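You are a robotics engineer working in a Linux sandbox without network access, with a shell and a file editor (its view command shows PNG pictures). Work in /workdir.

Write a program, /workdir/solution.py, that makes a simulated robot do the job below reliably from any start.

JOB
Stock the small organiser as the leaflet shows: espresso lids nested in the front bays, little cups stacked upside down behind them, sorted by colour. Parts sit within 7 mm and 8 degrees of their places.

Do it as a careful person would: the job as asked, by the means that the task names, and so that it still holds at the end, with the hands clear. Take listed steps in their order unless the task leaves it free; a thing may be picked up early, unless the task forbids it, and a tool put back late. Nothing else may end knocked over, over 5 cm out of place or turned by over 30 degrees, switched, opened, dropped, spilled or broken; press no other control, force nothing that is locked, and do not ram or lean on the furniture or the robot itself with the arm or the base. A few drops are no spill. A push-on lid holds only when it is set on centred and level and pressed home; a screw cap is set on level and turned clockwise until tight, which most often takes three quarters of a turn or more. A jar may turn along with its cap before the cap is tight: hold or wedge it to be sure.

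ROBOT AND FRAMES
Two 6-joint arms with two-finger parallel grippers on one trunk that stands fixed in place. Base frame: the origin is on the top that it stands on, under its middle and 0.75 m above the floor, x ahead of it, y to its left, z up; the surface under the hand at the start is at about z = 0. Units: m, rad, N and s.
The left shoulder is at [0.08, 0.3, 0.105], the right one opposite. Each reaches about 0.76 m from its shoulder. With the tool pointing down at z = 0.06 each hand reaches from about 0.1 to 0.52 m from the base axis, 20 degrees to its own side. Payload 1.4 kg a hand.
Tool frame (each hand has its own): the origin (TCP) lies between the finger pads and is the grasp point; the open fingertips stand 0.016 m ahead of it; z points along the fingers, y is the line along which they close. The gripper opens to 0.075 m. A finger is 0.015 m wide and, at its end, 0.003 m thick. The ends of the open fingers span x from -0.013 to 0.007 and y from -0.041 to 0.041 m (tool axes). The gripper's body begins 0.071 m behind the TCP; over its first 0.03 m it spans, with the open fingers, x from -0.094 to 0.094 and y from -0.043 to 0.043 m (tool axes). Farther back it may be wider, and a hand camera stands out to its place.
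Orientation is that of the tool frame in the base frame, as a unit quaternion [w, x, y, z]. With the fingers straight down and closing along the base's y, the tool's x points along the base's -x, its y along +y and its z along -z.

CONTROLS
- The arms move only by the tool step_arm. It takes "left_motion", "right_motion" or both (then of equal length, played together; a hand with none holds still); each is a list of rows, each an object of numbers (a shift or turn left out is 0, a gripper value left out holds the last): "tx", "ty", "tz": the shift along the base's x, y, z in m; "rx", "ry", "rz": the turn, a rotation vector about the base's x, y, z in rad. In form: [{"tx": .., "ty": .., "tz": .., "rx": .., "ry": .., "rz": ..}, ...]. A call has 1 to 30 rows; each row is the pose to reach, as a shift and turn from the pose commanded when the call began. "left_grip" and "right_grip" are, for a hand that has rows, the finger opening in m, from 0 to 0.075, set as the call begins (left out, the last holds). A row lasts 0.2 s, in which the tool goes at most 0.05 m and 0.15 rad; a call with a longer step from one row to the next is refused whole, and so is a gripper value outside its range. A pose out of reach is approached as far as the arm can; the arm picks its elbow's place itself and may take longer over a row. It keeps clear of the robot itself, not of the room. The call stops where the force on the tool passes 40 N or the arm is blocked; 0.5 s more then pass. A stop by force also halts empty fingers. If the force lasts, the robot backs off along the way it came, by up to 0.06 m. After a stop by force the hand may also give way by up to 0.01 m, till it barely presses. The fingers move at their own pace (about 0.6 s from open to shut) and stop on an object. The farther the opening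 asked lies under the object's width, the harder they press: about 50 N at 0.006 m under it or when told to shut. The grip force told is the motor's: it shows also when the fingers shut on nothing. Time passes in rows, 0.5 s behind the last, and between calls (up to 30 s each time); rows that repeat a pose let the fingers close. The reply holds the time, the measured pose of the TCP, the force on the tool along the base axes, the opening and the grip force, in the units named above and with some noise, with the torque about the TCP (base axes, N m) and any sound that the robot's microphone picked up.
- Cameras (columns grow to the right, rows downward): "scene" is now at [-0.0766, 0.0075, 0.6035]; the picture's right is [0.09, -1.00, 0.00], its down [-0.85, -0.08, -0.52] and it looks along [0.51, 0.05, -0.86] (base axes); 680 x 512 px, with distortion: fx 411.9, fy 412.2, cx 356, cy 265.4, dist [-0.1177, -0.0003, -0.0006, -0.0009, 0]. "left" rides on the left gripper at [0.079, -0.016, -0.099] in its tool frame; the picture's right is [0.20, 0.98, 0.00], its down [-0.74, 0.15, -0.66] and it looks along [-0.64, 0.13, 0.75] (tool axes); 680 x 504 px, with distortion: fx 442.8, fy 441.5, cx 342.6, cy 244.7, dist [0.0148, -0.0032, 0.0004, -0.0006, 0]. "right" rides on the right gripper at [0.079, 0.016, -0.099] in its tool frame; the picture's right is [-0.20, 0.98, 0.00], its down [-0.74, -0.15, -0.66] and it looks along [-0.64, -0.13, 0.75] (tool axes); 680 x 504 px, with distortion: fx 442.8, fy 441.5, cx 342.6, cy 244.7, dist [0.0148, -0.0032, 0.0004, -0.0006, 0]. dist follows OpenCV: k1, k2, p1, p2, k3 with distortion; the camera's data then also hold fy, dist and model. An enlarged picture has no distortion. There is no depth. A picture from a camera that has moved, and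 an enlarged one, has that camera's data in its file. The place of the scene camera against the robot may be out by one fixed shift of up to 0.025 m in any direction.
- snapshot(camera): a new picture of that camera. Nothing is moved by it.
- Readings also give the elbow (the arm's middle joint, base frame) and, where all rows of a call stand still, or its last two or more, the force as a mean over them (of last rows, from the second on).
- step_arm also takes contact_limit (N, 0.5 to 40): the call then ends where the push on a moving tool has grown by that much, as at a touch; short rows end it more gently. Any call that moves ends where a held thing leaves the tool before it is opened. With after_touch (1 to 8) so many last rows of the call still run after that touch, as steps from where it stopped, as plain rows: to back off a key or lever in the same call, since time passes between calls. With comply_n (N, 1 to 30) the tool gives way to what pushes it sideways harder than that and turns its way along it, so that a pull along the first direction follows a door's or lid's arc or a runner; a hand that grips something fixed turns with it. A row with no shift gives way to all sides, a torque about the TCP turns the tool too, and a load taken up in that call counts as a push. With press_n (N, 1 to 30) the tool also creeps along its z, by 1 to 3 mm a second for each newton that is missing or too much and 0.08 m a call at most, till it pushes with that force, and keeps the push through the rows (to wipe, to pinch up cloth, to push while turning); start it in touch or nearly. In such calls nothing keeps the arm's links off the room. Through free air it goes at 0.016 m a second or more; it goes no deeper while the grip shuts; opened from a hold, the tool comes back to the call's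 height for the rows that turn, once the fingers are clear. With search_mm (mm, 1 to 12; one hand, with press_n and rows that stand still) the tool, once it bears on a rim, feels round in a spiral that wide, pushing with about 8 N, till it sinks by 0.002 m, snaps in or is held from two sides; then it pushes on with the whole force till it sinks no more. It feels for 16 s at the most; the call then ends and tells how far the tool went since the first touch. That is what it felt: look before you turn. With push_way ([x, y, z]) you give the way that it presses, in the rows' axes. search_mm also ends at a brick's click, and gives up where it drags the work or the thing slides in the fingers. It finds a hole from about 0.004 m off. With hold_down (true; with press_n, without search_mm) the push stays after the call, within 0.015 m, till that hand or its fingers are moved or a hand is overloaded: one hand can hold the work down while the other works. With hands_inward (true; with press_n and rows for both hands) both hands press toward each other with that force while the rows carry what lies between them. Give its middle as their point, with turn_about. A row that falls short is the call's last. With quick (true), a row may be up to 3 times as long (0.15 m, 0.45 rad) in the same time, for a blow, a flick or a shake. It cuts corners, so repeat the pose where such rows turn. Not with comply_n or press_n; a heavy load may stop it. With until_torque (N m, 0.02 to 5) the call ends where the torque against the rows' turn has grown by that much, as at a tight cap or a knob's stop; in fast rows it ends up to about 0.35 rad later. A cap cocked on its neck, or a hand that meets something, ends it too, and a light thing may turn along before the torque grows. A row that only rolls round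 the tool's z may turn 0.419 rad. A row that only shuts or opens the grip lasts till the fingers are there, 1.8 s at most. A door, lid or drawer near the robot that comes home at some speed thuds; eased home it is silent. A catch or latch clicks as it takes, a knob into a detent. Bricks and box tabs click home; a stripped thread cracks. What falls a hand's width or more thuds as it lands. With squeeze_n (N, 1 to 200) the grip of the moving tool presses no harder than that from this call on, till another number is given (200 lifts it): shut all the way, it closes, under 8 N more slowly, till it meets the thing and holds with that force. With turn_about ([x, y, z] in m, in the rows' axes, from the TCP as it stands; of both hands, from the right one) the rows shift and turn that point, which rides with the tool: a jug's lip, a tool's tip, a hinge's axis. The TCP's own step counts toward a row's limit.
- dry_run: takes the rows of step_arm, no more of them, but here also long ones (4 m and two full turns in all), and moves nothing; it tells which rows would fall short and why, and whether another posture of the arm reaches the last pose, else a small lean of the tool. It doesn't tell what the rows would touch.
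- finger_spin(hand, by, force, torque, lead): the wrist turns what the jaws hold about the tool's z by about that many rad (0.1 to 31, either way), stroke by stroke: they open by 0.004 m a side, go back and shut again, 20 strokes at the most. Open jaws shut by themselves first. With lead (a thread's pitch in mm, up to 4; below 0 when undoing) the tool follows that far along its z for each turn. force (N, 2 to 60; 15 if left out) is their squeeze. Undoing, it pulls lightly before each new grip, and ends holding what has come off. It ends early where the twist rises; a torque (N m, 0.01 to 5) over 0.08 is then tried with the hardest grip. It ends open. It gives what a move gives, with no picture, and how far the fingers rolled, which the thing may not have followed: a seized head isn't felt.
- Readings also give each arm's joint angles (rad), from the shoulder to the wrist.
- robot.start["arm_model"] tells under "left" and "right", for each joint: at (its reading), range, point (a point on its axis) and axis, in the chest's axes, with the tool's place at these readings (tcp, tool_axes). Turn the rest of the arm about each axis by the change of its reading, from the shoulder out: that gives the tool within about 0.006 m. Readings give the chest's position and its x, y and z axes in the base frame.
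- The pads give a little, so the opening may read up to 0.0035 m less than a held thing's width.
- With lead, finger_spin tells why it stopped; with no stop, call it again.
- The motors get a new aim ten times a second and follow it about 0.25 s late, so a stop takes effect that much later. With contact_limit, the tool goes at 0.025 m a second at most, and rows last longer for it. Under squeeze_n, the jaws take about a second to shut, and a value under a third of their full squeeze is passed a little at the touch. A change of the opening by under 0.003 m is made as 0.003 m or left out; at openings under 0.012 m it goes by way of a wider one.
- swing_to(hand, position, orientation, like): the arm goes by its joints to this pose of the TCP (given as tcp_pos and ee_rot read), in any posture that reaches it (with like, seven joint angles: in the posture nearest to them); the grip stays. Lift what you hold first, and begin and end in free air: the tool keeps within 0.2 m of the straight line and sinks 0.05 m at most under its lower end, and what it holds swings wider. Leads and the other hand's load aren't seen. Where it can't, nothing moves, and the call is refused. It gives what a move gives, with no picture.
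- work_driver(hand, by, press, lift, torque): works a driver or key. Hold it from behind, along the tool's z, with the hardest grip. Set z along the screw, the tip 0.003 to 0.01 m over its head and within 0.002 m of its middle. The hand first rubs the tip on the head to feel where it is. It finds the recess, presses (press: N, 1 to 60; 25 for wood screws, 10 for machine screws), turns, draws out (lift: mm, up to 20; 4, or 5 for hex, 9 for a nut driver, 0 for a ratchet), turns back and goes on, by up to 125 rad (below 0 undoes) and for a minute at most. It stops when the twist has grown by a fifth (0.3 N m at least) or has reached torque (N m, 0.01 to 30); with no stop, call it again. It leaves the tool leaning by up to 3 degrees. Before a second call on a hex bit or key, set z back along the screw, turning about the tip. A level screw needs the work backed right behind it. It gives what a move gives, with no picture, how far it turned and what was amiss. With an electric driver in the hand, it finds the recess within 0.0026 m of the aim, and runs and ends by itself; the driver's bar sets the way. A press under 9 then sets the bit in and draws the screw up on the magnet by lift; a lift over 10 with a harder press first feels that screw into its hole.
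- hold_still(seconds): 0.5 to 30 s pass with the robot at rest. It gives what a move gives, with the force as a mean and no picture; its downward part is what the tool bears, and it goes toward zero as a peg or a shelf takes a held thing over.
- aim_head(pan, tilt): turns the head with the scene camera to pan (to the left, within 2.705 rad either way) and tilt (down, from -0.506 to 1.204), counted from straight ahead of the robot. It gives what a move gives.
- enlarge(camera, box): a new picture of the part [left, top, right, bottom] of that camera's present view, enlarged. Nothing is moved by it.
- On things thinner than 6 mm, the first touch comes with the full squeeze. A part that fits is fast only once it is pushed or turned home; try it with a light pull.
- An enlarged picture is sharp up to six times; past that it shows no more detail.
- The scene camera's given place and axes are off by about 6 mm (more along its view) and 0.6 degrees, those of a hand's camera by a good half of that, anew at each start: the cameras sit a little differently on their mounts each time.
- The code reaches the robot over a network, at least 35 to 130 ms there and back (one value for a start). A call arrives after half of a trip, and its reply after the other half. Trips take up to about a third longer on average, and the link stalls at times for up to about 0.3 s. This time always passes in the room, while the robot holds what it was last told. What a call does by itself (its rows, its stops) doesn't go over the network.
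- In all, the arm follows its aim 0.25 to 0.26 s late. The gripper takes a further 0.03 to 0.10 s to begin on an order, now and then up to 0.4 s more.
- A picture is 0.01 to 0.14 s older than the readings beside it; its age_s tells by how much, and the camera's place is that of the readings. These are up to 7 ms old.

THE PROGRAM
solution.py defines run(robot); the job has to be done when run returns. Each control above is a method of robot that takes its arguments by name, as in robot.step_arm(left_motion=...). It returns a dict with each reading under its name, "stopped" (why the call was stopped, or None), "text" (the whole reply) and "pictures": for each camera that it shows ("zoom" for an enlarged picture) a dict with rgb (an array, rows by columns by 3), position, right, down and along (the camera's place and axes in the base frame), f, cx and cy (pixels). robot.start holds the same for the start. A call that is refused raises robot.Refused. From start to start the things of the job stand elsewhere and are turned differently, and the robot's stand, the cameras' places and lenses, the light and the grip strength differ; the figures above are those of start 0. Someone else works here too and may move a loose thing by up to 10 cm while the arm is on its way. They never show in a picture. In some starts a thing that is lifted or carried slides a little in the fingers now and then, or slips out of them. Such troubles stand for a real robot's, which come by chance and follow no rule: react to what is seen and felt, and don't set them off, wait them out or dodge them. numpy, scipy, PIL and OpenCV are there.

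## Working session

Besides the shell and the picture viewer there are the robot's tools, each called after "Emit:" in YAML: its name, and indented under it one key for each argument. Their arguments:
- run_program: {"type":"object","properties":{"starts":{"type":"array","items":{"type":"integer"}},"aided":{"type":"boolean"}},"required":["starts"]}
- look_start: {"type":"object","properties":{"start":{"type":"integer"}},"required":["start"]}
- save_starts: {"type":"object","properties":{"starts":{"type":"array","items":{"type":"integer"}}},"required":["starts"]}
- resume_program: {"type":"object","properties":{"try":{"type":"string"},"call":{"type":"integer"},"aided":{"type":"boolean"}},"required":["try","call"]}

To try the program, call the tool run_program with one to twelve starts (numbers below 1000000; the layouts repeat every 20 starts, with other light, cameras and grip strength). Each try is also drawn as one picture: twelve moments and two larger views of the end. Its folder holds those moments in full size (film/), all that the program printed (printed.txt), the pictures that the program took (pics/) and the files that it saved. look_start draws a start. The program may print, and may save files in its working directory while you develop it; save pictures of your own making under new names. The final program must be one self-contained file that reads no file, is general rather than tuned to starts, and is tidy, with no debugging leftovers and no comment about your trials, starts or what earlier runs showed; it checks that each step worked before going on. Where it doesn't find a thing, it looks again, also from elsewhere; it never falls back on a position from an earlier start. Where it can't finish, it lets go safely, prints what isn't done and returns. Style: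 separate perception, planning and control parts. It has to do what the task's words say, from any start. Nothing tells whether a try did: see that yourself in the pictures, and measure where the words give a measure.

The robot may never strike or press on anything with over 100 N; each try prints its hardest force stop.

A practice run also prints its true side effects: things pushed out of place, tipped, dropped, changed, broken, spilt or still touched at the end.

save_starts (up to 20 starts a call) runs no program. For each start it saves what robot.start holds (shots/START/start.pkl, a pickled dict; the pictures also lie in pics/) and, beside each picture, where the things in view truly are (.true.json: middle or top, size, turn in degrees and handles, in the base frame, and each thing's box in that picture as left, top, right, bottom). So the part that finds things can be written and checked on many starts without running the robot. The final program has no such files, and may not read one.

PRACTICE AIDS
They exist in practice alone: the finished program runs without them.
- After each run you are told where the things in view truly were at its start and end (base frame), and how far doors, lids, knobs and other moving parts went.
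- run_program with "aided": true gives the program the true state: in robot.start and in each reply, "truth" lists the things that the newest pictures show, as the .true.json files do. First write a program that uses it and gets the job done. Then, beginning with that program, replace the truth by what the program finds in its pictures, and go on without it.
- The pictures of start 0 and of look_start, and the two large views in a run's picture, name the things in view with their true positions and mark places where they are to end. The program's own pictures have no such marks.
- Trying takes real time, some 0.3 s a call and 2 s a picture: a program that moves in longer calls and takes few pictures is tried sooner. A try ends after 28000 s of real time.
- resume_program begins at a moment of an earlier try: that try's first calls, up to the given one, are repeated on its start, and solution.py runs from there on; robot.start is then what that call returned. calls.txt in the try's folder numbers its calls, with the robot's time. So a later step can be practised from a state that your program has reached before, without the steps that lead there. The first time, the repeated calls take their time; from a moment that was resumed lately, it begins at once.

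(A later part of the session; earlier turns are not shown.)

```bash
cd /workdir; cat src/f_arm_model.py src/h_control.py; cat rec.py e.py
```

```text
# =============================================================================
# Planning: the arm's kinematics, and how far its readings are out
# =============================================================================

def tool_pose(position, yaw, lean):
    """Fingers down and closing level, their tips leaning by lean toward the heading yaw."""
    return make_pose(position, turn(yaw * UP) @ turn((0, -lean, 0)) @ np.diag([-1.0, 1.0, -1.0]))


def all_moved(poses, steps):
    result = poses.copy()
    result[:, :3, 3] += steps[:, :3]
    result[:, :3, :3] = Rotation.from_rotvec(steps[:, 3:]).as_matrix() @ poses[:, :3, :3]
    return result


class ArmModel:
    """Tells joints from tool poses, and learns from pictures where the tool truly is for a reading.

    The error is taken to come from offsets and sag of the joints and from a shift of the whole arm against
    the table as the scene camera has it. All methods take stacks of poses or joint angles.
    """
    SPREADS = np.r_[np.array([1.5, 1.5, 2, 3, 3, 3]) * DEG, np.array([3, 3, 15, 15]) * DEG,
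                    np.full(3, 15 * MM), np.full(3, 0.6 * DEG)]
    SCATTER = belief(3 * MM, 0.6 * DEG)

    def __init__(self, model, chest):
        self.used = np.flatnonzero(np.any(model["axis"], axis=1))
        self.rest, self.limits, axes, points = (np.array(model[key])[self.used]
                                                for key in ("at", "range", "axis", "point"))
        self.axes, self.points = axes / np.linalg.norm(axes, axis=1, keepdims=True), points + chest
        self.tool = make_pose(np.add(model["tcp"], chest),
                              Rotation.from_matrix(np.transpose(model["tool_axes"])).as_matrix())
        self.foot = self.points[0, :2]
        self.errors, self.spread = np.zeros(len(self.SPREADS)), np.diag(self.SPREADS ** 2)

    def heading(self, position):
        return np.arctan2(position[..., 1] - self.foot[1], position[..., 0] - self.foot[0])

    def forward(self, joints):
        """Tool poses as they would be read, and their Jacobians."""
        poses, axes, points = np.tile(np.eye(4), (len(joints), 1, 1)), [], []
        for axis, point, angles in zip(self.axes, self.points, (joints - self.rest).T):
            axes.append(poses[:, :3, :3] @ axis)
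            points.append(poses[:, :3, :3] @ point + poses[:, :3, 3])
            link = np.tile(np.eye(4), (len(joints), 1, 1))
            link[:, :3, :3] = Rotation.from_rotvec(np.outer(angles, axis)).as_matrix()
            link[:, :3, 3] = point - link[:, :3, :3] @ point
            poses = poses @ link
        poses, axes, points = poses @ self.tool, np.stack(axes, 2), np.stack(points, 2)
        return poses, np.concatenate([np.cross(axes, poses[:, :3, 3:] - points, axis=1), axes], 1)

    def _effects(self, joints):
        """How each of the errors moves the tool."""
        poses, jacobians = self.forward(joints)
        to_weight = apply(poses, (-0.03, 0, -0.1)) - poses[:, :3, 3]
        levers = jacobians[:, 2] + np.cross(jacobians[:, 3:], to_weight[:, :, None], axis=1)[:, 2]
        whole = np.tile(np.eye(6), (len(joints), 1, 1))
        whole[:, :3, 3:] = np.cross(np.eye(3)[None], (poses[:, :3, 3] - self.points[0])[:, :, None], axis=1)
        return np.concatenate([jacobians, (jacobians * levers[:, None])[:, :, 1:5], whole], 2)

    def true_pose(self, reading, joints):
        return moved(reading, self._effects(joints[None])[0] @ self.errors)

    def doubt(self, joints):
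        """The covariance of the true pose."""
        effects = self._effects(joints[None])[0]
        return effects @ self.spread @ effects.T + self.SCATTER

    def learn(self, joints, step, spread):
        """Takes in that the tool lay by step (with covariance spread) from where it was believed to be."""
        effects = self._effects(joints[None])[0]
        gain = self.spread @ effects.T @ np.linalg.inv(self.doubt(joints) + spread)
        self.errors += gain @ step
        self.spread -= gain @ effects @ self.spread

    def solve(self, goals, margin=0.0):
        """For true tool poses: the poses to be read there, the joints, and whether the arm gets there."""
        joints = np.tile(self.rest, (len(goals), 1))
        heading = self.heading(apply(goals, (-0.044, 0, -0.165)))
        roll = wrap(np.arctan2(-goals[:, 0, 1], goals[:, 1, 1]) - heading)
        joints[:, 0], joints[:, 5] = heading * np.sign(self.axes[0, 2]), roll * np.sign(self.axes[5, 2])
        weights, readings = np.array([1, 1, 1, 0.2, 0.2, 0.2]), goals
        for count in range(16):
            joints = np.clip(joints, self.limits[:, 0] + margin, self.limits[:, 1] - margin)
            if count in (5, 10):
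                readings = all_moved(goals, -self._effects(joints) @ self.errors)
            poses, jacobians = self.forward(joints)
            turns = Rotation.from_matrix(readings[:, :3, :3] @ poses[:, :3, :3].transpose(0, 2, 1)).as_rotvec()
            lacking, jacobians = np.c_[readings[:, :3, 3] - poses[:, :3, 3], turns] * weights, jacobians * weights[:, None]
            transposed = jacobians.transpose(0, 2, 1)
            steps = np.linalg.solve(transposed @ jacobians + 1e-4 * np.eye(6), transposed @ lacking[..., None])[..., 0]
            joints = joints + steps / np.maximum(np.abs(steps).max(1, keepdims=True) / 0.5, 1)
        return readings, joints, np.linalg.norm(lacking, axis=1) < 1 * MM

    def way(self, start, end, count):
        """True poses from start to end that turn the joints evenly and climb evenly."""
        joints = self.solve(np.array([start, end]))[1]
        joints = np.linspace(joints[0], joints[1], count)
        poses = all_moved(self.forward(joints)[0], self._effects(joints) @ self.errors)
        poses[:, 2, 3] = np.linspace(start[2, 3], end[2, 3], count)
        poses[0], poses[-1] = start, end
        return poses


# =============================================================================
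# Control: one arm with its gripper and camera
# =============================================================================

OPEN = 75 * MM
ROW_KEYS = ("tx", "ty", "tz", "rx", "ry", "rz")


class Trouble(Exception):
    """A step did not work out; the table has to be looked at afresh."""


class Arm:
    def __init__(self, robot, name):
        self.robot, self.name, self.state = robot, name, robot.start
        self.side = 1 if name == "left" else -1
        self.model = ArmModel(robot.start["arm_model"][name], robot.start["chest position"])
        self.mount = inverse(self.reading) @ View(robot.start["pictures"][name]).pose

    @property
    def reading(self):
        w, x, y, z = self.state[f"{self.name}_ee_rot"]
        return make_pose(self.state[f"{self.name}_tcp_pos"], Rotation.from_quat([x, y, z, w]).as_matrix())

    @property
    def joints(self):
        return np.array(self.state[f"{self.name}_joint angles"])[self.model.used]

    @property
    def pose(self):
        """Where the tool is believed to be truly."""
        return self.model.true_pose(self.reading, self.joints)

    @property
    def gap(self):
        return self.state[f"{self.name}_finger_gap"]

    def _step(self, steps, grip=None, **options):
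        options[f"{self.name}_motion"] = [dict(zip(ROW_KEYS, map(float, step))) for step in steps]
        if grip is not None:
            options[f"{self.name}_grip"] = float(np.clip(grip, 0, OPEN))
        self.state = self.robot.step_arm(**options)
        return self.state["stopped"]

    def follow(self, goals, pace=0.03, **options):
        """Moves through these true poses, pace metres a row; returns why it stopped early, or None."""
        corners = [self.reading, *self.model.solve(np.array(goals))[0]]
        steps = np.array([difference(b, a) for a, b in zip(corners, corners[1:])])
        lengths = np.maximum(np.linalg.norm(steps[:, :3], axis=1) / pace, np.linalg.norm(steps[:, 3:], axis=1) / 0.14)
        marks = np.r_[0, np.cumsum(lengths + 1e-9)]
        places = np.interp(np.linspace(0, marks[-1], int(marks[-1]) + 2)[1:], marks, np.arange(len(marks)))
        legs = np.minimum(places.astype(int), len(steps) - 1)
        rows = [moved(corners[leg], (place - leg) * steps[leg]) for leg, place in zip(legs, places)]
        origin = corners[0]
        for first in range(0, len(rows), 20):
            batch = rows[first:first + 20]
            stopped = self._step([difference(row, origin) for row in batch], **options)
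            if stopped:
                return stopped
            origin = batch[-1]
        return None

    def off(self, goal):
        """How far the tool is from a true pose: metres and radians."""
        step = difference(goal, self.pose)
        return np.linalg.norm(step[:3]), np.linalg.norm(step[3:])

    def settle(self, goal, within=1.0 * MM, tries=3):
        """Works off what the soft joints leave of the way to goal."""
        for _ in range(tries):
            shift, angle = self.off(goal)
            if shift < within and angle < 0.6 * DEG * within / MM:
                return
            self.follow([goal])

    def grip(self, opening, **options):
        self._step([np.zeros(6)], opening, **options)

    def view(self):
        """A new picture of the hand's camera, with the fingers masked."""
        view = View(self.robot.snapshot(camera=self.name)["pictures"][self.name], self.pose @ self.mount)
        for hull in FingersShape(self.gap).hulls():
            view.cover(apply(self.pose, hull))
        return view

    def find_mount(self):
        """Measures the camera's true place on the gripper from how it sees the fingers."""
        view = View(self.robot.snapshot(camera=self.name)["pictures"][self.name], self.mount)
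        fit = search_outline(view, FingersShape(self.gap), np.eye(4), belief(3 * MM, 0.3 * DEG), 8 * MM, 4 * MM)
        if fit.support > 0.6:
            self.mount = inverse(fit.pose) @ self.mount
        return fit.support > 0.6

    def locate(self, view, shape, pose, reach=0.0, yaw_known=False):
        """Finds a thing that stands upright near pose, and learns from that where the tool is.

        Returns the thing's pose as the tool now has it, or None. The view's pose is brought up to date.
        """
        tool, carry = self.pose, np.eye(6)
        carry[:3, 3:] = np.cross(np.eye(3), pose[:3, 3] - tool[:3, 3]).T
        doubt = carry @ self.model.doubt(self.joints) @ carry.T
        reach = np.clip(reach + 2.5 * np.sqrt(np.diag(doubt)[:3].max()), 0.01, 0.06)
        yaws = np.array([0, -4, 4]) * DEG if shape is ORGANISER else (0.0,)
        spread = 2 * doubt + belief(reach / 2, 0.0, yaw=3 * DEG, height=0.0)
        fit = search_outline(view, shape, pose, spread, reach, min(reach / 2, 0.016), yaws)
        self.last_fit = fit
        if fit.merit < 0.25:
            return None
        in_tool = inverse(tool) @ fit.pose
        noise = 4 * fit.spread + belief(2 * MM, 0.1 * DEG, yaw=0.5 * DEG if yaw_known else 1.0, height=0.5 * MM)
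        back = np.linalg.inv(carry)
        self.model.learn(self.joints, back @ difference(pose, fit.pose), back @ noise @ back.T)
        view.pose = self.pose @ self.mount
        return self.pose @ in_tool




# ---- dev recording
import pickle as _pk, time as _tm
class Rec:
    def __init__(s,robot):
        s._r=robot; s.start=robot.start; s.Refused=robot.Refused; s.log=[('start',{},robot.start)]; s.last=robot.start; s.truth=robot.start.get('truth')
    def __getattr__(s,n):
        f=getattr(s._r,n)
        def g(**a):
            r=f(**a); s.log.append((n,a,r))
            if r.get('truth'): s.truth=r['truth']
            return r
        return g
    def save(s): _pk.dump(s.log,open('log.pkl','wb'))
np.set_printoptions(precision=1,suppress=True,linewidth=170)
def md(d): return np.r_[d[:3]/MM,d[3:]/DEG]
def run(robot):
    r=Rec(robot)
    try: test(r)
    finally: r.save()
def test(r):
    arms=[Arm(r,h) for h in HANDS]
    def about(a,heading,rad=0.19,z=0.15): return tool_pose((*(a.model.foot+rad*np.array([np.cos(heading),np.sin(heading)])),z),heading,10*DEG)
    for a in arms:
        back=shifted(a.pose,(-0.12,0,0.03))
        a.follow([back,*a.model.way(back,about(a,0),6)[1:],*a.model.way(about(a,0),about(a,a.side*70*DEG),10)[1:]])
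        a.view()
    t=Table(); s=Surveyor(r,t)
    print(s.survey(),s.last_fit.support,t.organiser[:3,3]/MM,yaw_of(t.organiser)/DEG,s.lift,turn_vector(s.twist)/DEG)
    for p in t.loose: print(p,p.marked,yaw_of(p.pose)/DEG-90)
    for a in arms:
        ready,park=about(a,0),about(a,a.side*70*DEG)
        g1=t.organiser@tool_pose((-0.10,a.side*0.07,0.125),-a.side*20*DEG,15*DEG)
        g2=t.organiser@tool_pose((-0.06,a.side*0.12,0.135),-a.side*75*DEG,20*DEG)
        a.follow([*a.model.way(a.pose,ready,10)[1:],*a.model.way(ready,g1,10)[1:]]); a.view()
        a.follow(a.model.way(a.pose,g2,10)[1:]); a.view()
        a.follow([*a.model.way(a.pose,ready,10)[1:],*a.model.way(ready,park,10)[1:]])
```

```bash
cd /workdir; cat dev.py t5.py mont.py; ls runs; ls runs/007*/ ; cat runs/007*/printed.txt | cut -c1-220 | head -120
```

```text
import pickle, json, sys, glob, os, dataclasses
exec(''.join(open(f).read() for f in sorted(glob.glob('/workdir/src/*.py'))))
from PIL import Image
from scipy.optimize import least_squares
np.set_printoptions(precision=2,suppress=True,linewidth=170)
def loadlog(d): return {n:e for n,e in pickle.load(open(f'/workdir/runs/{d}/log.pkl','rb')) if 'pic' in e}
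def toolpose(e,h):
    q=e[h+'_ee_rot']; return make_pose(e[h+'_tcp_pos'],Rotation.from_quat([q[1],q[2],q[3],q[0]]).as_matrix())
def draw(view,items,gamma=0.7,scale=1):
    im=(255*(view.rgb/255)**gamma).astype(np.uint8)
    im[view.open==0]=(im[view.open==0]*0.6+np.array([0,0,70])).astype(np.uint8)
    im=cv2.resize(im,None,fx=scale,fy=scale,interpolation=cv2.INTER_CUBIC)
    for it in items:
        shape,pose=it[:2]; col=it[2] if len(it)>2 else (255,0,0)
        _,px,_=outline_in(view,shape,pose)
        for p in px:
            if np.abs(p).max()<3000: cv2.circle(im,tuple(np.rint(((p+0.5)*scale-0.5)*16).astype(int)),14,col,-1,cv2.LINE_AA,4)
    return im
def sheet(ims,out='/workdir/v/a.png',cols=3,scale=1.0):
    ims=[cv2.resize(i,None,fx=scale,fy=scale,interpolation=cv2.INTER_AREA) if scale!=1 else i for i in ims]
    w=max(i.shape[1] for i in ims); h=max(i.shape[0] for i in ims)
    M=np.zeros((h*((len(ims)+cols-1)//cols),w*cols,3),np.uint8)
    for k,i in enumerate(ims): M[(k//cols)*h:(k//cols)*h+i.shape[0],(k%cols)*w:(k%cols)*w+i.shape[1]]=i
    Image.fromarray(M).save(out)
def label(im,t,at=(5,20),s=0.55):
    cv2.putText(im,t,at,0,s,(0,0,0),3); cv2.putText(im,t,at,0,s,(255,255,0),1); return im
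def mmdeg(d): return np.r_[d[:3]/MM,d[3:]/DEG]
def nominal(h):
    s=1 if h=='right' else -1
    R=np.array([[-s*0.2030,0.9792,0],[-0.7384,-s*0.1531,-0.6569],[-0.6432,-s*0.1334,0.7540]]).T
    return make_pose([0.079,s*0.0162,-0.0996],Rotation.from_matrix(R).as_matrix())
U=np.array([MM,MM,MM,DEG,DEG,DEG])
def shapefit(items,mk,v,vsig,iters=4,reach=3):
    """items: [view,arg,key,pose,prior,sig]; joint GN on shape + pose per key"""
    v0=v.copy(); keys=sorted({i[2] for i in items}); poses={i[2]:i[3] for i in items}; pri={i[2]:(i[4],i[5]) for i in items}
    n=len(v)
    for it in range(iters):
        N=n+6*len(keys); H=np.zeros((N,N)); g=np.zeros(N); rs=[]
        for view,arg,key,*_ in items:
            pose=poses[key]; pts,px,nr=outline_in(view,mk(v,arg),pose)
            off,stg=edges_across(view,px,nr,reach); w=stg*np.exp(-0.5*(off/(reach*0.6))**2); k=w.argmax(1); ar=np.arange(len(k))
            r=off[ar,k]; W=((w.max(1)>0.3)&view.shows(px))/(1+(r/1.0)**2)/4
            J=np.zeros((len(r),N))
            for j in range(n):
                for e in (1e-3,-1e-3,1e-5):
                    v2=v.copy(); v2[j]+=e; p2=outline_in(view,mk(v2,arg),pose)[1]
                    if p2.shape==px.shape and np.abs(p2-px).max()<1: J[:,j]=((p2-px)*nr).sum(1)/e; break
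            o=n+6*keys.index(key)
            for j in range(6):
                d=np.zeros(6); d[j]=1e-3*U[j]
                J[:,o+j]=((view.project(apply(moved(pose,d)@inverse(pose),pts))-px)*nr).sum(1)/1e-3
            H+=J.T@(J*W[:,None]); g+=J.T@(W*r); rs.append(r[W>0])
        H[:n,:n]+=np.diag(1/vsig**2); g[:n]+=(v0-v)/vsig**2
        for k in keys:
            o=n+6*keys.index(k); s=np.array(pri[k][1]); H[o:o+6,o:o+6]+=np.diag(1/s**2); g[o:o+6]+=mmdeg(difference(pri[k][0],poses[k]))/s**2
        d=np.linalg.solve(H,g); v=v+d[:n]
        for k in keys: o=n+6*keys.index(k); poses[k]=moved(poses[k],d[o:o+6]*U)
    print(v,'+-',np.sqrt(np.diag(np.linalg.inv(H))[:n]),'res',np.median(np.abs(np.concatenate(rs))),len(np.concatenate(rs)))
    return v,poses
class Replay:
    class Refused(Exception): pass
    def __init__(s,d):
        s.rec=pickle.load(open(glob.glob(f'/workdir/runs/{d}*/log.pkl')[0],'rb')); s.start=s.rec[0][2]; s.k=0
    def __getattr__(s,n):
        def g(**a):
            s.k+=1
            if s.k>=len(s.rec): raise SystemExit('end of log')
            assert s.rec[s.k][0]==n,(s.k,n,s.rec[s.k][0])
            return s.rec[s.k][2]
        return g
from dev import *
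exec(open('rec.py').read())
import time
ims=[];cl=[]
for d in sorted(glob.glob('runs/008_*')):
    r=Replay(d[5:]+'/..'+d[4:]) if 0 else Replay.__new__(Replay)
    r.rec=pickle.load(open(d+'/log.pkl','rb')); r.start=r.rec[0][2]; r.k=4
    t=Table(); s=Surveyor(r,t); s.survey()
    H=t.clutter; v=s.latest
    im=v.read(v.project(np.dstack([GRID,0*H])),v.rgb); im=255*(im/255)**.6; im[...,0]=np.maximum(im[...,0],H/0.15*255); im[H>0,2]*=0.3
    cl.append(label(cv2.resize(im.astype(np.uint8)[::-1,::-1].copy(),None,fx=1.5,fy=1.5),d[8:]))
    print(d)
    for h in HANDS:
        a=Arm(r,h); m0=a.mount.copy(); out=[]; shots=[(r.start,r.start['pictures'][h])]
        for n,args,rep in r.rec[1:]:
            if n=='step_arm': st=rep
            if n=='snapshot' and args['camera']==h: shots.append((st,rep['pictures'][h]))
        fits=[]
        for st,p in shots:
            f=search_outline(View(p,m0),FingersShape(st[h+'_finger_gap']),np.eye(4),belief(3*MM,0.3*DEG),8*MM,4*MM); fits.append(f)
            out.append('%.2f %s'%(f.support,f.pose[:3,3]/MM))
        print(' ',h,' | '.join(out))
        a.mount=inverse(max(fits,key=lambda f:f.support).pose)@m0
        for st,p in shots[2:]:
            a.state=st; v=View(p,a.pose@a.mount)
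            for hull in FingersShape(a.gap).hulls(): v.cover(apply(a.pose,hull))
            t0=time.time(); p0=a.pose; o=a.locate(v,ORGANISER,t.organiser,yaw_known=True)
            print('     %.2f %.2f'%(a.last_fit.support,a.last_fit.seen),md(difference(a.last_fit.pose,t.organiser)),None if o is None else md(difference(o,t.organiser)),'%.1fs'%(time.time()-t0))
sheet(cl,cols=3)
import sys
from PIL import Image
def mont(out, files, cols=2, scale=1.0, gamma=1.0):
    ims=[Image.open(f).convert('RGB') for f in files]
    w=int(max(i.size[0] for i in ims)*scale); h=int(max(i.size[1] for i in ims)*scale)
    M=Image.new('RGB',(w*cols,h*((len(ims)+cols-1)//cols)))
    for k,i in enumerate(ims):
        i=i.resize((int(i.size[0]*scale),int(i.size[1]*scale)),Image.LANCZOS)
        if gamma!=1: i=i.point(lambda v:int(255*(v/255)**gamma))
        M.paste(i,((k%cols)*w,(k//cols)*h))
    M.save(out)
if __name__=='__main__':
    mont(sys.argv[1],sys.argv[5:],int(sys.argv[2]),float(sys.argv[3]),float(sys.argv[4]))
002_start11
003_start11
004_start11
005_start11
006_start11
007_start11
008_start1
008_start12
008_start13
008_start2
008_start23
008_start29
008_start4
008_start6
calls.txt
film
film.png
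log.pkl
pics
printed.txt
solution.py
mount True
org 0.8026421281056797 [ 1.2 -0.1 -0.4 -0.   0.2 -0. ]
org 0.7090282098793043 [-1.2  0.3 -0.9 -0.2  0.3  0.1]
  look 0.8233209230397172 1.0 [ 2.   0.2 -0.9 -0.2 -0.7 -0. ] white
14 hover pos [ 442.6 -139.    75.2] err [-2.7 -0.5 -1.9 -0.6  0.5 -0.1] F [-3.4, -0.5, -0.7] gap 74.9 0.1 None t 20.6
17 hover pos [ 445.2 -138.6   76.1] err [-0.2 -0.1 -1.1  0.1  0.2 -0.1] F [0.9, 0.6, 0.3] gap 74.9 0.1 None t 23.2
  look 0.8179522459992209 0.8562874251497006 [-1.2  0.7  0.9 -0.2  0.1  0. ] white
19 down pos [ 443.7 -139.    62.2] err [-0.4 -1.3  9.1  0.1  0.2  0.2] F [0.2, 0.5, 0.6] gap 74.9 0.0 None t 24.6
20 down pos [ 443.9 -137.    55.3] err [-0.2  0.8  2.2  0.3 -0.1  0.2] F [1.2, -0.5, 1.6] gap 74.9 0.1 None t 25.7
22 grip pos [ 444.5 -137.3   54.9] err [ 0.4  0.5  1.8  0.2 -0.3  0.1] F [0.4, 0.0, -0.4] gap 47.5 1.9 None t 26.9
24 rise pos [ 443.1 -138.2   55.7] err [-1.  -0.5  2.7  0.2  0.1  0. ] F [2.5, 1.2, 0.3] gap 47.3 1.7 None t 27.9
25 rise pos [ 443.2 -137.3   59.3] err [-0.9  0.4  6.2 -0.   0.2  0.2] F [-1.5, 0.6, -0.2] gap 47.3 1.7 None t 28.8
26 up pos [ 443.2 -136.9  158.2] err [-0.9  0.9  5.1  0.2 -0.5  0.1] F [-2.9, -0.5, -1.4] gap 47.3 1.6 None t 30.2
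  inhand 0.81 0.81 [-0.6  0.5  0.1  1.1  0.2  0.1]
28 above pos [342.7 -24.9 148.7] err [ 0.8  0.3 -4.4 -0.1  0.4  0.1] F [2.9, 2.3, 0.9] gap 47.3 1.2 None t 32.3
  inhand 0.79 0.81 [-0.1  0.   0.  -0.   0.3 -0.2]
  org 0.7630170853532248 0.32073011734028684 [-0.5 -0.5  1.  -0.1  0.2  0.1]
31 over pos [366.  -25.5 143.3] err [-0.5  0.1 -0.6 -0.3  0.2  0.1] F [-2.6, -2.0, -2.3] gap 47.3 2.4 None t 34.9
  inhand 0.79 0.81 [ 0.3  0.4 -0.   0.9 -1.1  0.5]
  org 0.8120606488668349 0.24857142857142858 [-0.3 -0.3 -0.6 -0.1  0.1 -0.1]
33 in pos [367.5 -25.7 102.4] err [ 0.8 -0.1 21.   0.3 -0.6  0.3] F [-0.3, 1.4, 0.6] gap 47.3 1.4 None t 37.0
34 in pos [366.6 -25.8  90.3] err [-0.2 -0.2  8.9  0.2 -0.2 -0.3] F [-0.7, -0.5, -0.8] gap 47.3 1.7 None t 38.3
35 in pos [367.  -25.7  89.1] err [ 0.3 -0.   7.7  0.2 -0.1 -0.3] F [1.0, -0.3, 0.5] gap 47.3 1.8 None t 39.1
36 in pos [367.4 -25.7  87.5] err [ 0.7 -0.1  6.1  0.2 -0.1 -0.2] F [0.0, -0.7, 0.2] gap 47.3 2.2 None t 40.0
37 in pos [367.7 -25.4  85.6] err [ 0.9  0.2  4.2  0.2 -0.2 -0.1] F [-0.5, 0.8, 0.4] gap 47.3 1.5 None t 40.8
38 in pos [367.6 -25.5  83.7] err [ 0.9  0.1  2.2  0.2 -0.1 -0.1] F [0.5, -0.2, -0.2] gap 47.3 1.6 None t 41.6
39 in pos [367.5 -25.7  82. ] err [ 0.8 -0.1  0.5  0.2 -0.1 -0.1] F [0.1, -0.6, 1.8] gap 47.3 1.3 None t 42.5
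40 in pos [367.5 -25.7  81.8] err [ 0.8 -0.1  0.3  0.2 -0.1 -0.1] F [0.7, 1.0, 2.0] gap 47.3 1.5 None t 43.3
41 in pos [367.6 -25.6  80.7] err [ 0.9 -0.  -0.7  0.2 -0.2 -0.1] F [-0.1, 0.2, 2.4] gap 47.3 2.0 None t 44.2
  inhand 0.68 0.8 [ 0.1 -0.4  1.1 -0.5  0.  -0.3]
   TRUTH held small organiser [0.332, 0.025, 0.033] -90.0 0 [0.0, 0.066]
   TRUTH held little paper cup [0.37, -0.026, 0.059] -106.0 0 [0.028, 0.09]
44 open pos [367.7 -25.6  80.7] err [ 1.  -0.  -0.7  0.2 -0.2 -0.3] F [0.4, 0.3, 0.7] gap 74.9 0.0 None t 45.7
   TRUTH open small organiser [0.332, 0.025, 0.033] -90.0 0 [0.0, 0.066]
   TRUTH open little paper cup [0.37, -0.026, 0.059] -106.0 0 [0.028, 0.09]
46 out pos [367.3 -26.  123.5] err [ 0.6 -0.4 42.1  0.1 -0.1 -0.3] F [-2.3, -2.3, -2.1] gap 74.9 0.0 None t 47.3
   TRUTH left small organiser [0.332, 0.025, 0.033] -90.0 0 [0.0, 0.066]
   TRUTH left little paper cup [0.37, -0.026, 0.059] -106.0 0 [0.028, 0.09]
  look 0.8622388254251275 1.0 [ 0.   0.4 -1.1 -0.2  0.   0. ] brown
54 hover pos [ 443.5 -237.8   77.6] err [-2.8 -0.6  0.6 -0.  -0.   0.2] F [-2.1, -0.9, -0.3] gap 74.9 0.1 None t 54.0
55 hover pos [ 447. -237.   77.] err [ 0.7  0.2 -0.   0.1 -0.1  0.3] F [-0.5, 0.2, 0.4] gap 74.9 0.0 None t 54.9
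  look 0.8913726194516722 0.8622754491017964 [ 0.6  1.1  0.6 -0.2  0.   0. ] brown
57 down pos [ 450.  -235.4   61.4] err [ 3.1  0.7  8.8  0.3 -0.4 -0.2] F [-0.5, -0.2, 0.9] gap 74.9 0.0 None t 56.4
58 down pos [ 447.1 -236.2   52.4] err [ 0.1 -0.  -0.2  0.1 -0.1 -0.1] F [-0.1, 0.5, 1.0] gap 74.9 0.0 None t 57.4
60 grip pos [ 446.7 -235.9   50.8] err [-0.2  0.3 -1.8 -0.   0.1  0. ] F [-0.1, -0.4, -0.1] gap 47.3 1.7 None t 58.6
62 rise pos [ 445.9 -236.3   52.1] err [-1.1 -0.1 -0.5 -0.1  0.5  0. ] F [-0.9, 0.0, -0.7] gap 47.3 1.6 None t 59.7
63 rise pos [ 446.1 -235.7   56.6] err [-0.8  0.5  4.  -0.1  0.6  0. ] F [2.7, 0.3, -0.5] gap 47.3 1.6 None t 60.5
64 up pos [ 447.5 -235.9  151.8] err [ 0.5  0.3 -0.8  0.  -0.2 -0.1] F [-1.9, -0.4, -0.9] gap 47.3 1.3 None t 62.0
  inhand 0.77 0.8 [ 1.2  0.8  1.7  1.1  0.9 -0.2]
66 above pos [338.8 -24.6 157.3] err [-0.9  1.3  4.7  0.1 -0.3  0.2] F [-1.2, -1.8, -2.7] gap 47.3 1.6 None t 64.6
  inhand 0.77 0.81 [-0.2  0.1  0.2  0.   0.1  0.3]
  org 0.7628392955230688 0.28292046936114734 [-0.5 -0.8  0.2 -0.1  0.2  0.1]
69 over pos [364.3 -26.9 155.2] err [-0.1 -0.1 -0.2  0.2  0.2  0.1] F [-0.6, -1.6, 0.1] gap 47.3 1.7 None t 67.1
  inhand 0.74 0.81 [-0.1 -0.2 -0.  -0.2  0.1 -0.2]
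  org 0.824587157461483 0.23285714285714285 [-0.1 -0.1  0.1  0.1  0.1 -0.1]
71 in pos [365.3 -26.6 105.4] err [ 1.   0.3 17.9 -0.2  0.2 -0.2] F [1.5, 1.4, 1.3] gap 47.3 1.6 None t 69.4
72 in pos [366.3 -26.2  99.5] err [ 2.   0.7 12.   0.4 -0.7 -0. ] F [2.4, 2.6, 1.3] gap 48.0 6.2 None t 70.7
73 in pos [366.6 -25.1  97.7] err [ 2.4  1.8 10.2  0.6 -0.7  0.1] F [0.3, 1.2, 0.9] gap 48.2 7.4 None t 71.5
74 in pos [367.  -25.5  97.1] err [ 2.8  1.4  9.6  0.6 -0.8  0. ] F [2.0, 2.6, 2.9] gap 48.5 8.2 None t 72.7
75 in pos [367.2 -25.   95.6] err [ 3.   1.9  8.   0.7 -1.   0.2] F [0.8, 0.7, 0.2] gap 48.5 9.3 None t 73.5
76 in pos [367.1 -24.7  94.8] err [ 2.8  2.2  7.2  0.8 -1.1  0.2] F [1.4, 0.7, 0.4] gap 48.7 9.7 None t 74.3
77 in pos [367.4 -24.6  93.9] err [ 3.1  2.3  6.4  0.8 -1.1  0.2] F [0.9, 0.5, 1.0] gap 48.7 10.7 None t 75.2
78 in pos [367.9 -24.8  92.7] err [ 3.6  2.1  5.1  0.9 -1.2  0.1] F [0.6, 0.6, 2.1] gap 49.0 16.3 None t 76.6
79 in pos [367.9 -24.7  92.2] err [ 3.6  2.2  4.6  0.9 -1.2  0.1] F [0.5, 1.7, 2.1] gap 49.0 16.3 None t 77.4
  inhand 0.66 0.79 [-0.5 -0.   1.4 -0.9  1.5  0.3]
   TRUTH held small organiser [0.332, 0.025, 0.033] -90.0 0 [0.0, 0.066]
   TRUTH held little paper cup [0.371, -0.024, 0.059] -104.0 0 [0.028, 0.09]
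   TRUTH held little paper cup [0.371, -0.024, 0.074] 27.0 1 [0.042, 0.105]
82 open pos [366.5 -25.1  89. ] err [ 2.2  1.8  1.4  0.8 -1.   0.1] F [-0.5, -1.0, 1.0] gap 74.9 0.1 None t 78.9
   TRUTH open small organiser [0.332, 0.025, 0.033] -90.0 0 [0.0, 0.066]
   TRUTH open little paper cup [0.371, -0.024, 0.059] -104.0 0 [0.028, 0.09]
   TRUTH open little paper cup [0.371, -0.024, 0.071] 26.0 0 [0.04, 0.102]
84 out pos [365.6 -27.9 133.7] err [ 1.4 -1.  46.2  0.3 -0.6 -0. ] F [0.9, 1.4, 0.2] gap 74.9 0.0 None t 80.6
   TRUTH left small organiser [0.332, 0.025, 0.033] -90.0 0 [0.0, 0.066]
   TRUTH left little paper cup [0.371, -0.024, 0.059] -104.0 0 [0.028, 0.09]
   TRUTH left little paper cup [0.371, -0.024, 0.071] 26.0 0 [0.04, 0.102]
  look 0.9088399285597829 1.0 [ 0.9 -1.4 -1.  -0.4  0.5  0. ] black
92 hover pos [ 239.4 -186.8   41.7] err [ 0.8  0.4  0.7 -0.4 -0.1 -0.3] F [-0.8, 0.6, 1.7] gap 74.9 0.0 None t 87.0
95 hover pos [ 238.6 -188.1   40.3] err [-0.  -0.8 -0.7 -0.   0.   0. ] F [-0.2, -0.2, 0.0] gap 74.9 0.0 None t 89.5
  look 0.9192068652047147 1.0 [-0.3  1.4  0.1 -0.2  0.6  0. ] black
97 down pos [ 239.7 -186.7   25.6] err [ 1.4 -0.8  9.5  0.2 -0.3  0.1] F [-1.0, 0.4, 0.9] gap 74.9 0.1 None t 91.1
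98 down pos [ 238.4 -185.1   17.1] err [ 0.1  0.7  0.9  0.   0.  -0.3] F [0.1, 0.2, 2.9] gap 74.9 0.0 None t 92.2
99 press pos [ 238.3 -184.9   17.1] err [-0.   1.   0.9  0.   0.  -0.2] F [0.1, -0.7, 4.6] gap 74.9 0.0 None t 93.0
101 grip pos [ 237.  -185.9   17.1] err [-1.3 -0.   0.9 -0.4  0.2 -0.3] F [0.8, -0.8, 3.2] gap 64.1 16.8 None t 94.2
103 rise pos [ 236.8 -185.8   17.1] err [-1.5  0.1  1.  -0.4  0.2 -0.2] F [-0.2, -0.5, 0.1] gap 64.1 16.4 None t 95.2
104 rise pos [ 236.6 -185.7   19.9] err [-1.7  0.2  3.8 -0.4  0.2 -0.2] F [0.4, 0.1, -0.3] gap 64.1 16.7 None t 96.1
105 up pos [ 239.3 -184.7   86.9] err [ 0.9  1.2  0.8  0.3 -0.1  0.2] F [-0.4, 0.2, 0.1] gap 64.1 16.5 None t 97.3
  inhand 0.8 0.87 [ 0.2 -0.3 -0.5 -0.1  0.3  0.1]
107 above pos [265.5 -26.2  87.9] err [-1.2 -1.7  1.8 -0.2  0.5 -0.5] F [0.1, -1.2, -1.3] gap 64.1 16.0 None t 99.5
  inhand 0.72 0.88 [ 0.1 -0.1 -1.1  0.5  1.6 -0. ]
  org 0.6846326552500982 0.4641460234680574 [-1.9  1.7  0.7  0.2  0.   0.5]
112 over pos [290.1 -23.6  51.1] err [ 0.4 -0.7 -1.1 -0.2 -0.  -0.1] F [0.5, 0.2, 0.2] gap 64.1 16.6 None t 104.1
  inhand 0.63 0.88 [ 0.3  0.3 -0.2  0.7 -0.3 -0. ]
  org 0.6691787747937189 0.4211212516297262 [ 2.1 -1.1  0.2  0.  -0.  -0.3]
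114 in pos [290.8 -23.8  45.1] err [-0.4  0.  22.6  0.1  0.  -0. ] F [0.7, 1.7, 1.0] gap 64.1 16.6 None t 105.4
115 in pos [291.6 -23.3  31.8] err [ 0.4  0.5  9.3  0.3 -0.2 -0.1] F [-0.3, -0.4, 0.8] gap 64.1 16.2 None t 106.7
116 in pos [291.1 -23.4  29.7] err [-0.1  0.4  7.1  0.2 -0.1 -0.1] F [-0.6, -0.1, -0.1] gap 64.1 16.8 None t 107.5
117 in pos [291.2 -23.2  28.4] err [-0.1  0.6  5.8  0.3 -0.2 -0.1] F [0.0, -0.3, 0.8] gap 64.1 16.0 None t 108.4
118 in pos [291.  -23.4  26.3] err [-0.3  0.4  3.7  0.3 -0.2 -0.1] F [-0.2, 0.1, -0.4] gap 64.1 16.6 None t 109.2
119 in pos [291.  -23.6  24.2] err [-0.2  0.2  1.6  0.2 -0.2 -0.1] F [-0.6, -0.5, 0.2] gap 64.1 15.5 None t 110.1
120 in pos [290.1 -22.6  23.7] err [-1.2  1.1  1.1  0.2 -0.2  0.1] F [-2.8, -1.8, 1.3] gap 64.1 16.0 None t 110.9
121 in pos [290.8 -23.4  23.4] err [-0.4  0.4  0.8  0.3 -0.2 -0.1] F [-1.0, 0.3, 3.4] gap 64.1 16.4 None t 111.8
122 in pos [290.9 -23.5  23.4] err [-0.3  0.3  0.8  0.3 -0.2 -0.1] F [0.0, 0.6, 5.2] gap 64.1 16.0 None t 112.6
  inhand 0.46 0.9 [ 5.  -1.2 -2.2 -1.4 -0.8 -0. ]
   TRUTH held small organiser [0.332, 0.025, 0.033] -90.0 0 [0.0, 0.066]
   TRUTH held little paper cup [0.371, -0.024, 0.071] 26.0 0 [0.04, 0.102]
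   TRUTH held espresso lid [0.292, -0.025, 0.014] -8.0 1 [0.006, 0.022]
125 open pos [291.6 -23.1  23.5] err [ 0.4  0.6  1.   0.1 -0.4  0.1] F [-0.3, -0.5, 4.3] gap 69.8 0.0 None t 114.0
   TRUTH open small organiser [0.332, 0.025, 0.033] -90.0 0 [0.0, 0.066]
   TRUTH open little paper cup [0.371, -0.024, 0.071] 26.0 0 [0.04, 0.102]
   TRUTH open espresso lid [0.292, -0.025, 0.014] -8.0 0 [0.006, 0.021]
127 out pos [290.7 -24.4  62.3] err [-0.5 -0.6 39.8 -0.5  0.2  0.1] F [-0.9, -0.6, -1.2] gap 70.1 0.0 None t 115.7
   TRUTH left small organiser [0.332, 0.025, 0.033] -90.0 0 [0.0, 0.066]
   TRUTH left little paper cup [0.371, -0.024, 0.059] -104.0 0 [0.028, 0.09]
   TRUTH left little paper cup [0.371, -0.024, 0.071] 26.0 0 [0.04, 0.102]
   TRUTH left espresso lid [0.292, -0.025, 0.014] -8.0 0 [0.006, 0.021]
  look 0.8588823585197872 1.0 [ 0.3  0.6 -1.   0.3  1.1 -0. ] black
135 hover pos [ 328.5 -230.6   39.7] err [-2.2 -0.6 -1.3  0.4  0.6  0.1] F [-2.0, -0.8, -1.1] gap 74.9 0.1 None t 122.7
138 hover pos [ 332.9 -229.9   42.1] err [ 2.3  0.1  1.  -0.  -0.5  0.1] F [0.6, 0.6, -0.5] gap 74.9 0.1 None t 125.3
  look 0.9200509030246176 1.0 [ 0.5 -0.2  0.1  0.1  0.6 -0. ] black
```

View /workdir/start0/pics/000_scene.png

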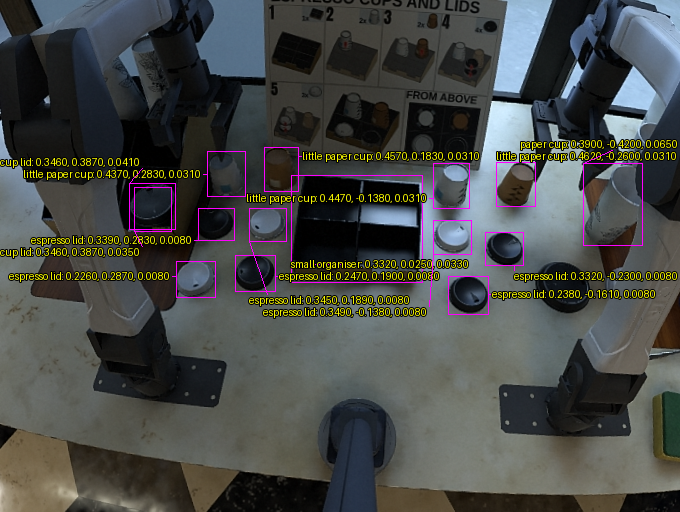

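```bash
cd /workdir; sed -n '/^def run/,$p' runs/007_start11/solution.py; ls shots | head -30; ls shots/1; python3 - <<'E'
import json,glob
j=json.load(open(glob.glob('/workdir/shots/1/**/*scene*.true.json',recursive=True)[0]))
print(json.dumps(j)[:2500])
E
```

```text
def run(robot):
    r=Rec(robot)
    try: test(r)
    finally: r.save()
def test(r):
    L,R=Arm(r,'left'),Arm(r,'right')
    P=lambda x,y,z,yaw=0,lean=0: tool_pose((x,y,z),yaw*DEG,lean*DEG)
    def rep(t,goal=None):
        s=R.state; print(len(r.log)-1,t,'pos',R.pose[:3,3]/MM,'err',None if goal is None else md(difference(R.pose,goal)),'F',s['right_force'],'gap',round(R.gap/MM,1),s['right_grip_force'],s['stopped'],'t',s['time_s'])
    def go(a,g): a.follow(a.model.way(a.pose,g,12)[1:])
    def truth(tag):
        r.snapshot(camera='scene')
        T=r.truth if isinstance(r.truth,list) else r.truth['things']
        for x in T:
            if x['name'] in('small organiser','espresso lid','little paper cup') and abs(x['centre'][1]-0.025)<0.105: print('   TRUTH',tag,x['name'],x['centre'],x['yaw'],x['tilt'],x['foot_top_z'])
    L.follow([P(0.3,0.27,0.15)]); go(L,P(0.12,0.47,0.15,60,10))
    R.follow([P(0.3,-0.27,0.15)]); go(R,P(0.15,-0.08,0.10,50,0)); go(R,P(0.14,-0.06,0.07,70,0))
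    print('mount',R.find_mount())
    org=upright((0.332,0.025,0))
    for g in (P(0.25,-0.04,0.12,20,15),P(0.29,-0.09,0.12,70,15)):
        go(R,g); v=R.view(); o=R.locate(v,ORGANISER,org,yaw_known=True); print('org',R.last_fit.support,None if o is None else md(difference(o,org)))
    def standoff(G,d): return G@make_pose((0.3*d,0,-d))
    def cycle(shape,pos,lean,dest,yp,yq,sq):
        part=upright((*pos,0))
        tip=36*MM if shape is CUP else 0.0
        def grasp(p,yaw):
            G=tool_pose(p[:3,3],yaw*DEG,lean*DEG)
            low=apply(G,[(6*MM,0,16*MM),(-6*MM,0,16*MM)])[:,2].min()
            G=shifted(G,(tip+p[2,3]-low)*UP)
            c=apply(G,(2.5*MM,0,16*MM)) if shape is LID else apply(G,(0,0,10*MM))
            return shifted(G,np.r_[(p[:3,3]-c)[:2],0])
        G=grasp(part,yp); S=standoff(G,0.075)
        go(R,shifted(S,((0.15 if shape is CUP else 0.13)-S[2,3])*UP)); R.follow([S],grip=OPEN)
        for d in (0.025,0.0):
            v=R.view(); p=R.locate(v,shape,part); print('  look',R.last_fit.support,R.last_fit.seen,None if p is None else md(difference(p,part)),colour_of(v,shape,p))
            part=upright(p[:3,3]); G=grasp(part,yp)
            if d: g=shifted(G,d*UP); R.follow([g]); rep('hover',g); R.settle(g); rep('hover',g)
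        R.follow([shifted(G,0.006*UP)],pace=0.01); rep('down',G)
        R.follow([G],pace=0.005); rep('down',G)
        if shape is LID:
            for k in range(1):
                R._step([np.r_[0,0,-0.002,0,0,0]]); rep('press',G)
        R.view()
        R.grip(sq); rep('grip',G); R.view()
        held=inverse(G)@upright(part[:3,3],yp*DEG)
        for k in range(2): R._step([np.r_[0,0,0.005,0,0,0]]); rep('rise',G)
        up=shifted(G,(0.1 if shape is CUP else 0.07)*UP)
        R.follow([up]); rep('up',up)
        def inhand(held):
            v=R.view(); f=search_outline(v,SqueezedShape(shape,min(1,R.gap/(0.0515 if shape is CUP else 0.0645))),R.pose@held,belief(0.004,2*DEG),0.006,0.0); h=inverse(R.pose)@f.pose
            print('  inhand',round(f.support,2),round(f.seen,2),md(difference(f.pose,R.pose@held))); return h,v
        held,_=inhand(held)
        def goal(o):
            D=upright(apply(o,dest),yq*DEG)
            return D@inverse(held)
        Q=goal(org); A=shifted(Q,(up[2,3]-Q[2,3])*UP); A=shifted(A,np.array([-0.025,0,0])); go(R,A); rep('above',A)
        held,v=inhand(held); v.cover(apply(R.pose@held,shape.hull()))
        o=R.locate(v,ORGANISER,org,yaw_known=True); print('  org',R.last_fit.support,R.last_fit.seen,None if o is None else md(difference(o,org)))
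        o=upright(o[:3,3],yaw_of(o)); Q=goal(o)
        g=shifted(Q,(0.062 if dest[2]<0.03 else 0.068)*UP if shape is CUP else 0.03*UP); R.follow([shifted(Q,(up[2,3]-Q[2,3])*UP),g],pace=0.015); R.settle(g); rep('over',g)
        held,v=inhand(held); v.cover(apply(R.pose@held,shape.hull()))
        o2=R.locate(v,ORGANISER,o,yaw_known=True); print('  org',R.last_fit.support,R.last_fit.seen,None if o2 is None else md(difference(o2,o)))
        if o2 is not None: Q=goal(upright(o2[:3,3],yaw_of(o2)))
        R.follow([shifted(Q,0.02*UP)],pace=0.01); rep('in',Q)
        R.follow([shifted(Q,0.008*UP)],pace=0.005); rep('in',Q)
        for k in range(7): R._step([np.r_[0,0,-0.002,0,0,0]]); rep('in',Q)
        inhand(held); truth('held')
        R.grip(0.0695 if shape is LID else OPEN); rep('open',Q); truth('open')
        R.follow([shifted(R.pose,0.05*UP)],pace=0.015); rep('out',Q); R.view(); 
        R.follow([shifted(R.pose,np.array([-0.03,0,max(0.125-R.pose[2,3],0.015)]))]); R.view(); truth('left')
    cycle(CUP,(0.447,-0.138),22,(38.2*MM,-49.5*MM,28*MM),10,20,0.047)
    cycle(CUP,(0.45,-0.237),22,(38.2*MM,-49.5*MM,36*MM),10,20,0.047)
    cycle(LID,(0.239,-0.187),15,(-38.2*MM,-49.5*MM,3*MM),-41,0,0.062)
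    cycle(LID,(0.332,-0.23),15,(-38.2*MM,-49.5*MM,8*MM),20,0,0.062)
    cycle(LID,(0.349,-0.138),15,(-38.2*MM,-49.5*MM,13*MM),40,0,0.062)
0
1
10
11
12
13
14
15
16
17
18
19
2
3
4
5
6
7
8
9
pics
start.pkl
{"time_s": 0.0, "things": [{"name": "small organiser", "centre": [0.282, 0.025, 0.033], "size": [0.201, 0.157, 0.066], "yaw": -90.0, "tilt": 0, "foot_top_z": [0.0, 0.066], "box": [301, 242, 428, 347]}, {"name": "little paper cup", "centre": [0.397, -0.138, 0.031], "size": [0.062, 0.062, 0.062], "yaw": -115.0, "tilt": 0, "foot_top_z": [0.0, 0.062], "box": [438, 226, 473, 269]}, {"name": "little paper cup", "centre": [0.387, 0.283, 0.031], "size": [0.062, 0.062, 0.062], "yaw": -45.0, "tilt": 0, "foot_top_z": [0.0, 0.062], "box": [216, 218, 252, 261]}, {"name": "little paper cup", "centre": [0.392, 0.187, 0.031], "size": [0.062, 0.062, 0.062], "yaw": -65.0, "tilt": 0, "foot_top_z": [0.0, 0.062], "box": [268, 219, 301, 262]}, {"name": "little paper cup", "centre": [0.391, -0.23, 0.031], "size": [0.062, 0.062, 0.062], "yaw": 4.0, "tilt": 0, "foot_top_z": [0.0, 0.062], "box": [486, 231, 523, 274]}, {"name": "espresso lid", "centre": [0.177, -0.14, 0.008], "size": [0.065, 0.065, 0.015], "yaw": -70.0, "tilt": 0, "foot_top_z": [0.0, 0.015], "box": [443, 345, 484, 384]}, {"name": "espresso lid", "centre": [0.282, -0.23, 0.008], "size": [0.065, 0.065, 0.015], "yaw": 33.0, "tilt": 0, "foot_top_z": [0.0, 0.015], "box": [491, 293, 528, 327]}, {"name": "espresso lid", "centre": [0.289, 0.283, 0.008], "size": [0.065, 0.065, 0.015], "yaw": 116.0, "tilt": 0, "foot_top_z": [0.0, 0.015], "box": [206, 274, 241, 307]}, {"name": "espresso lid", "centre": [0.187, 0.189, 0.008], "size": [0.065, 0.065, 0.015], "yaw": -164.0, "tilt": 0, "foot_top_z": [0.0, 0.015], "box": [243, 327, 283, 365]}, {"name":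 "espresso lid", "centre": [0.295, 0.189, 0.008], "size": [0.065, 0.065, 0.015], "yaw": -130.0, "tilt": 0, "foot_top_z": [0.0, 0.015], "box": [257, 274, 293, 307]}, {"name": "espresso lid", "centre": [0.176, 0.293, 0.008], "size": [0.065, 0.065, 0.015], "yaw": -56.0, "tilt": 0, "foot_top_z": [0.0, 0.015], "box": [182, 329, 221, 367]}, {"name": "espresso lid", "centre": [0.299, -0.138, 0.008], "size": [0.065, 0.065, 0.015], "yaw": 36.0, "tilt": 0, "foot_top_z": [0.0, 0.015], "box": [439, 282, 476, 316]}, {"name": "paper cup", "centre": [0.34, -0.42, 0.065], "size": [0.09, 0.09, 0.13], "yaw": -70.0, "tilt": 0, "foot_top_z": [0.0, 0.13], "box": [586, 225, 648, 302]}, {"name": "paper cup", "centre": [0.476, 0.387, 0.157], "size": [0.09, 0.09, 0.13], "yaw": 157.0, "tilt": 180, "foot_top_z": [0.092, 0.222]}, {"name": "paper cup", "centre": [0.476, 0.387, 0.173], "size": [0.09, 0.09, 0.13], "
```

```bash
cd /workdir; ls runs/008_start1/pics; python3 mont.py v/a.png 3 0.8 0.7 $(for s in 1 12 13 2 4 6; do ls runs/008_start$s/pics/*scene.png | sed -n 2p; done)
```

```text
000_left.json
000_left.png
000_right.json
000_right.png
000_scene.json
000_scene.png
002_left.json
002_left.png
005_right.json
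005_right.png
007_scene.json
007_scene.png
008_zoom.json
008_zoom.png
009_zoom.json
009_zoom.png
011_zoom.json
011_zoom.png
012_zoom.json
012_zoom.png
013_zoom.json
013_zoom.png
016_left.json
016_left.png
018_left.json
018_left.png
022_right.json
022_right.png
025_right.json
025_right.png
```

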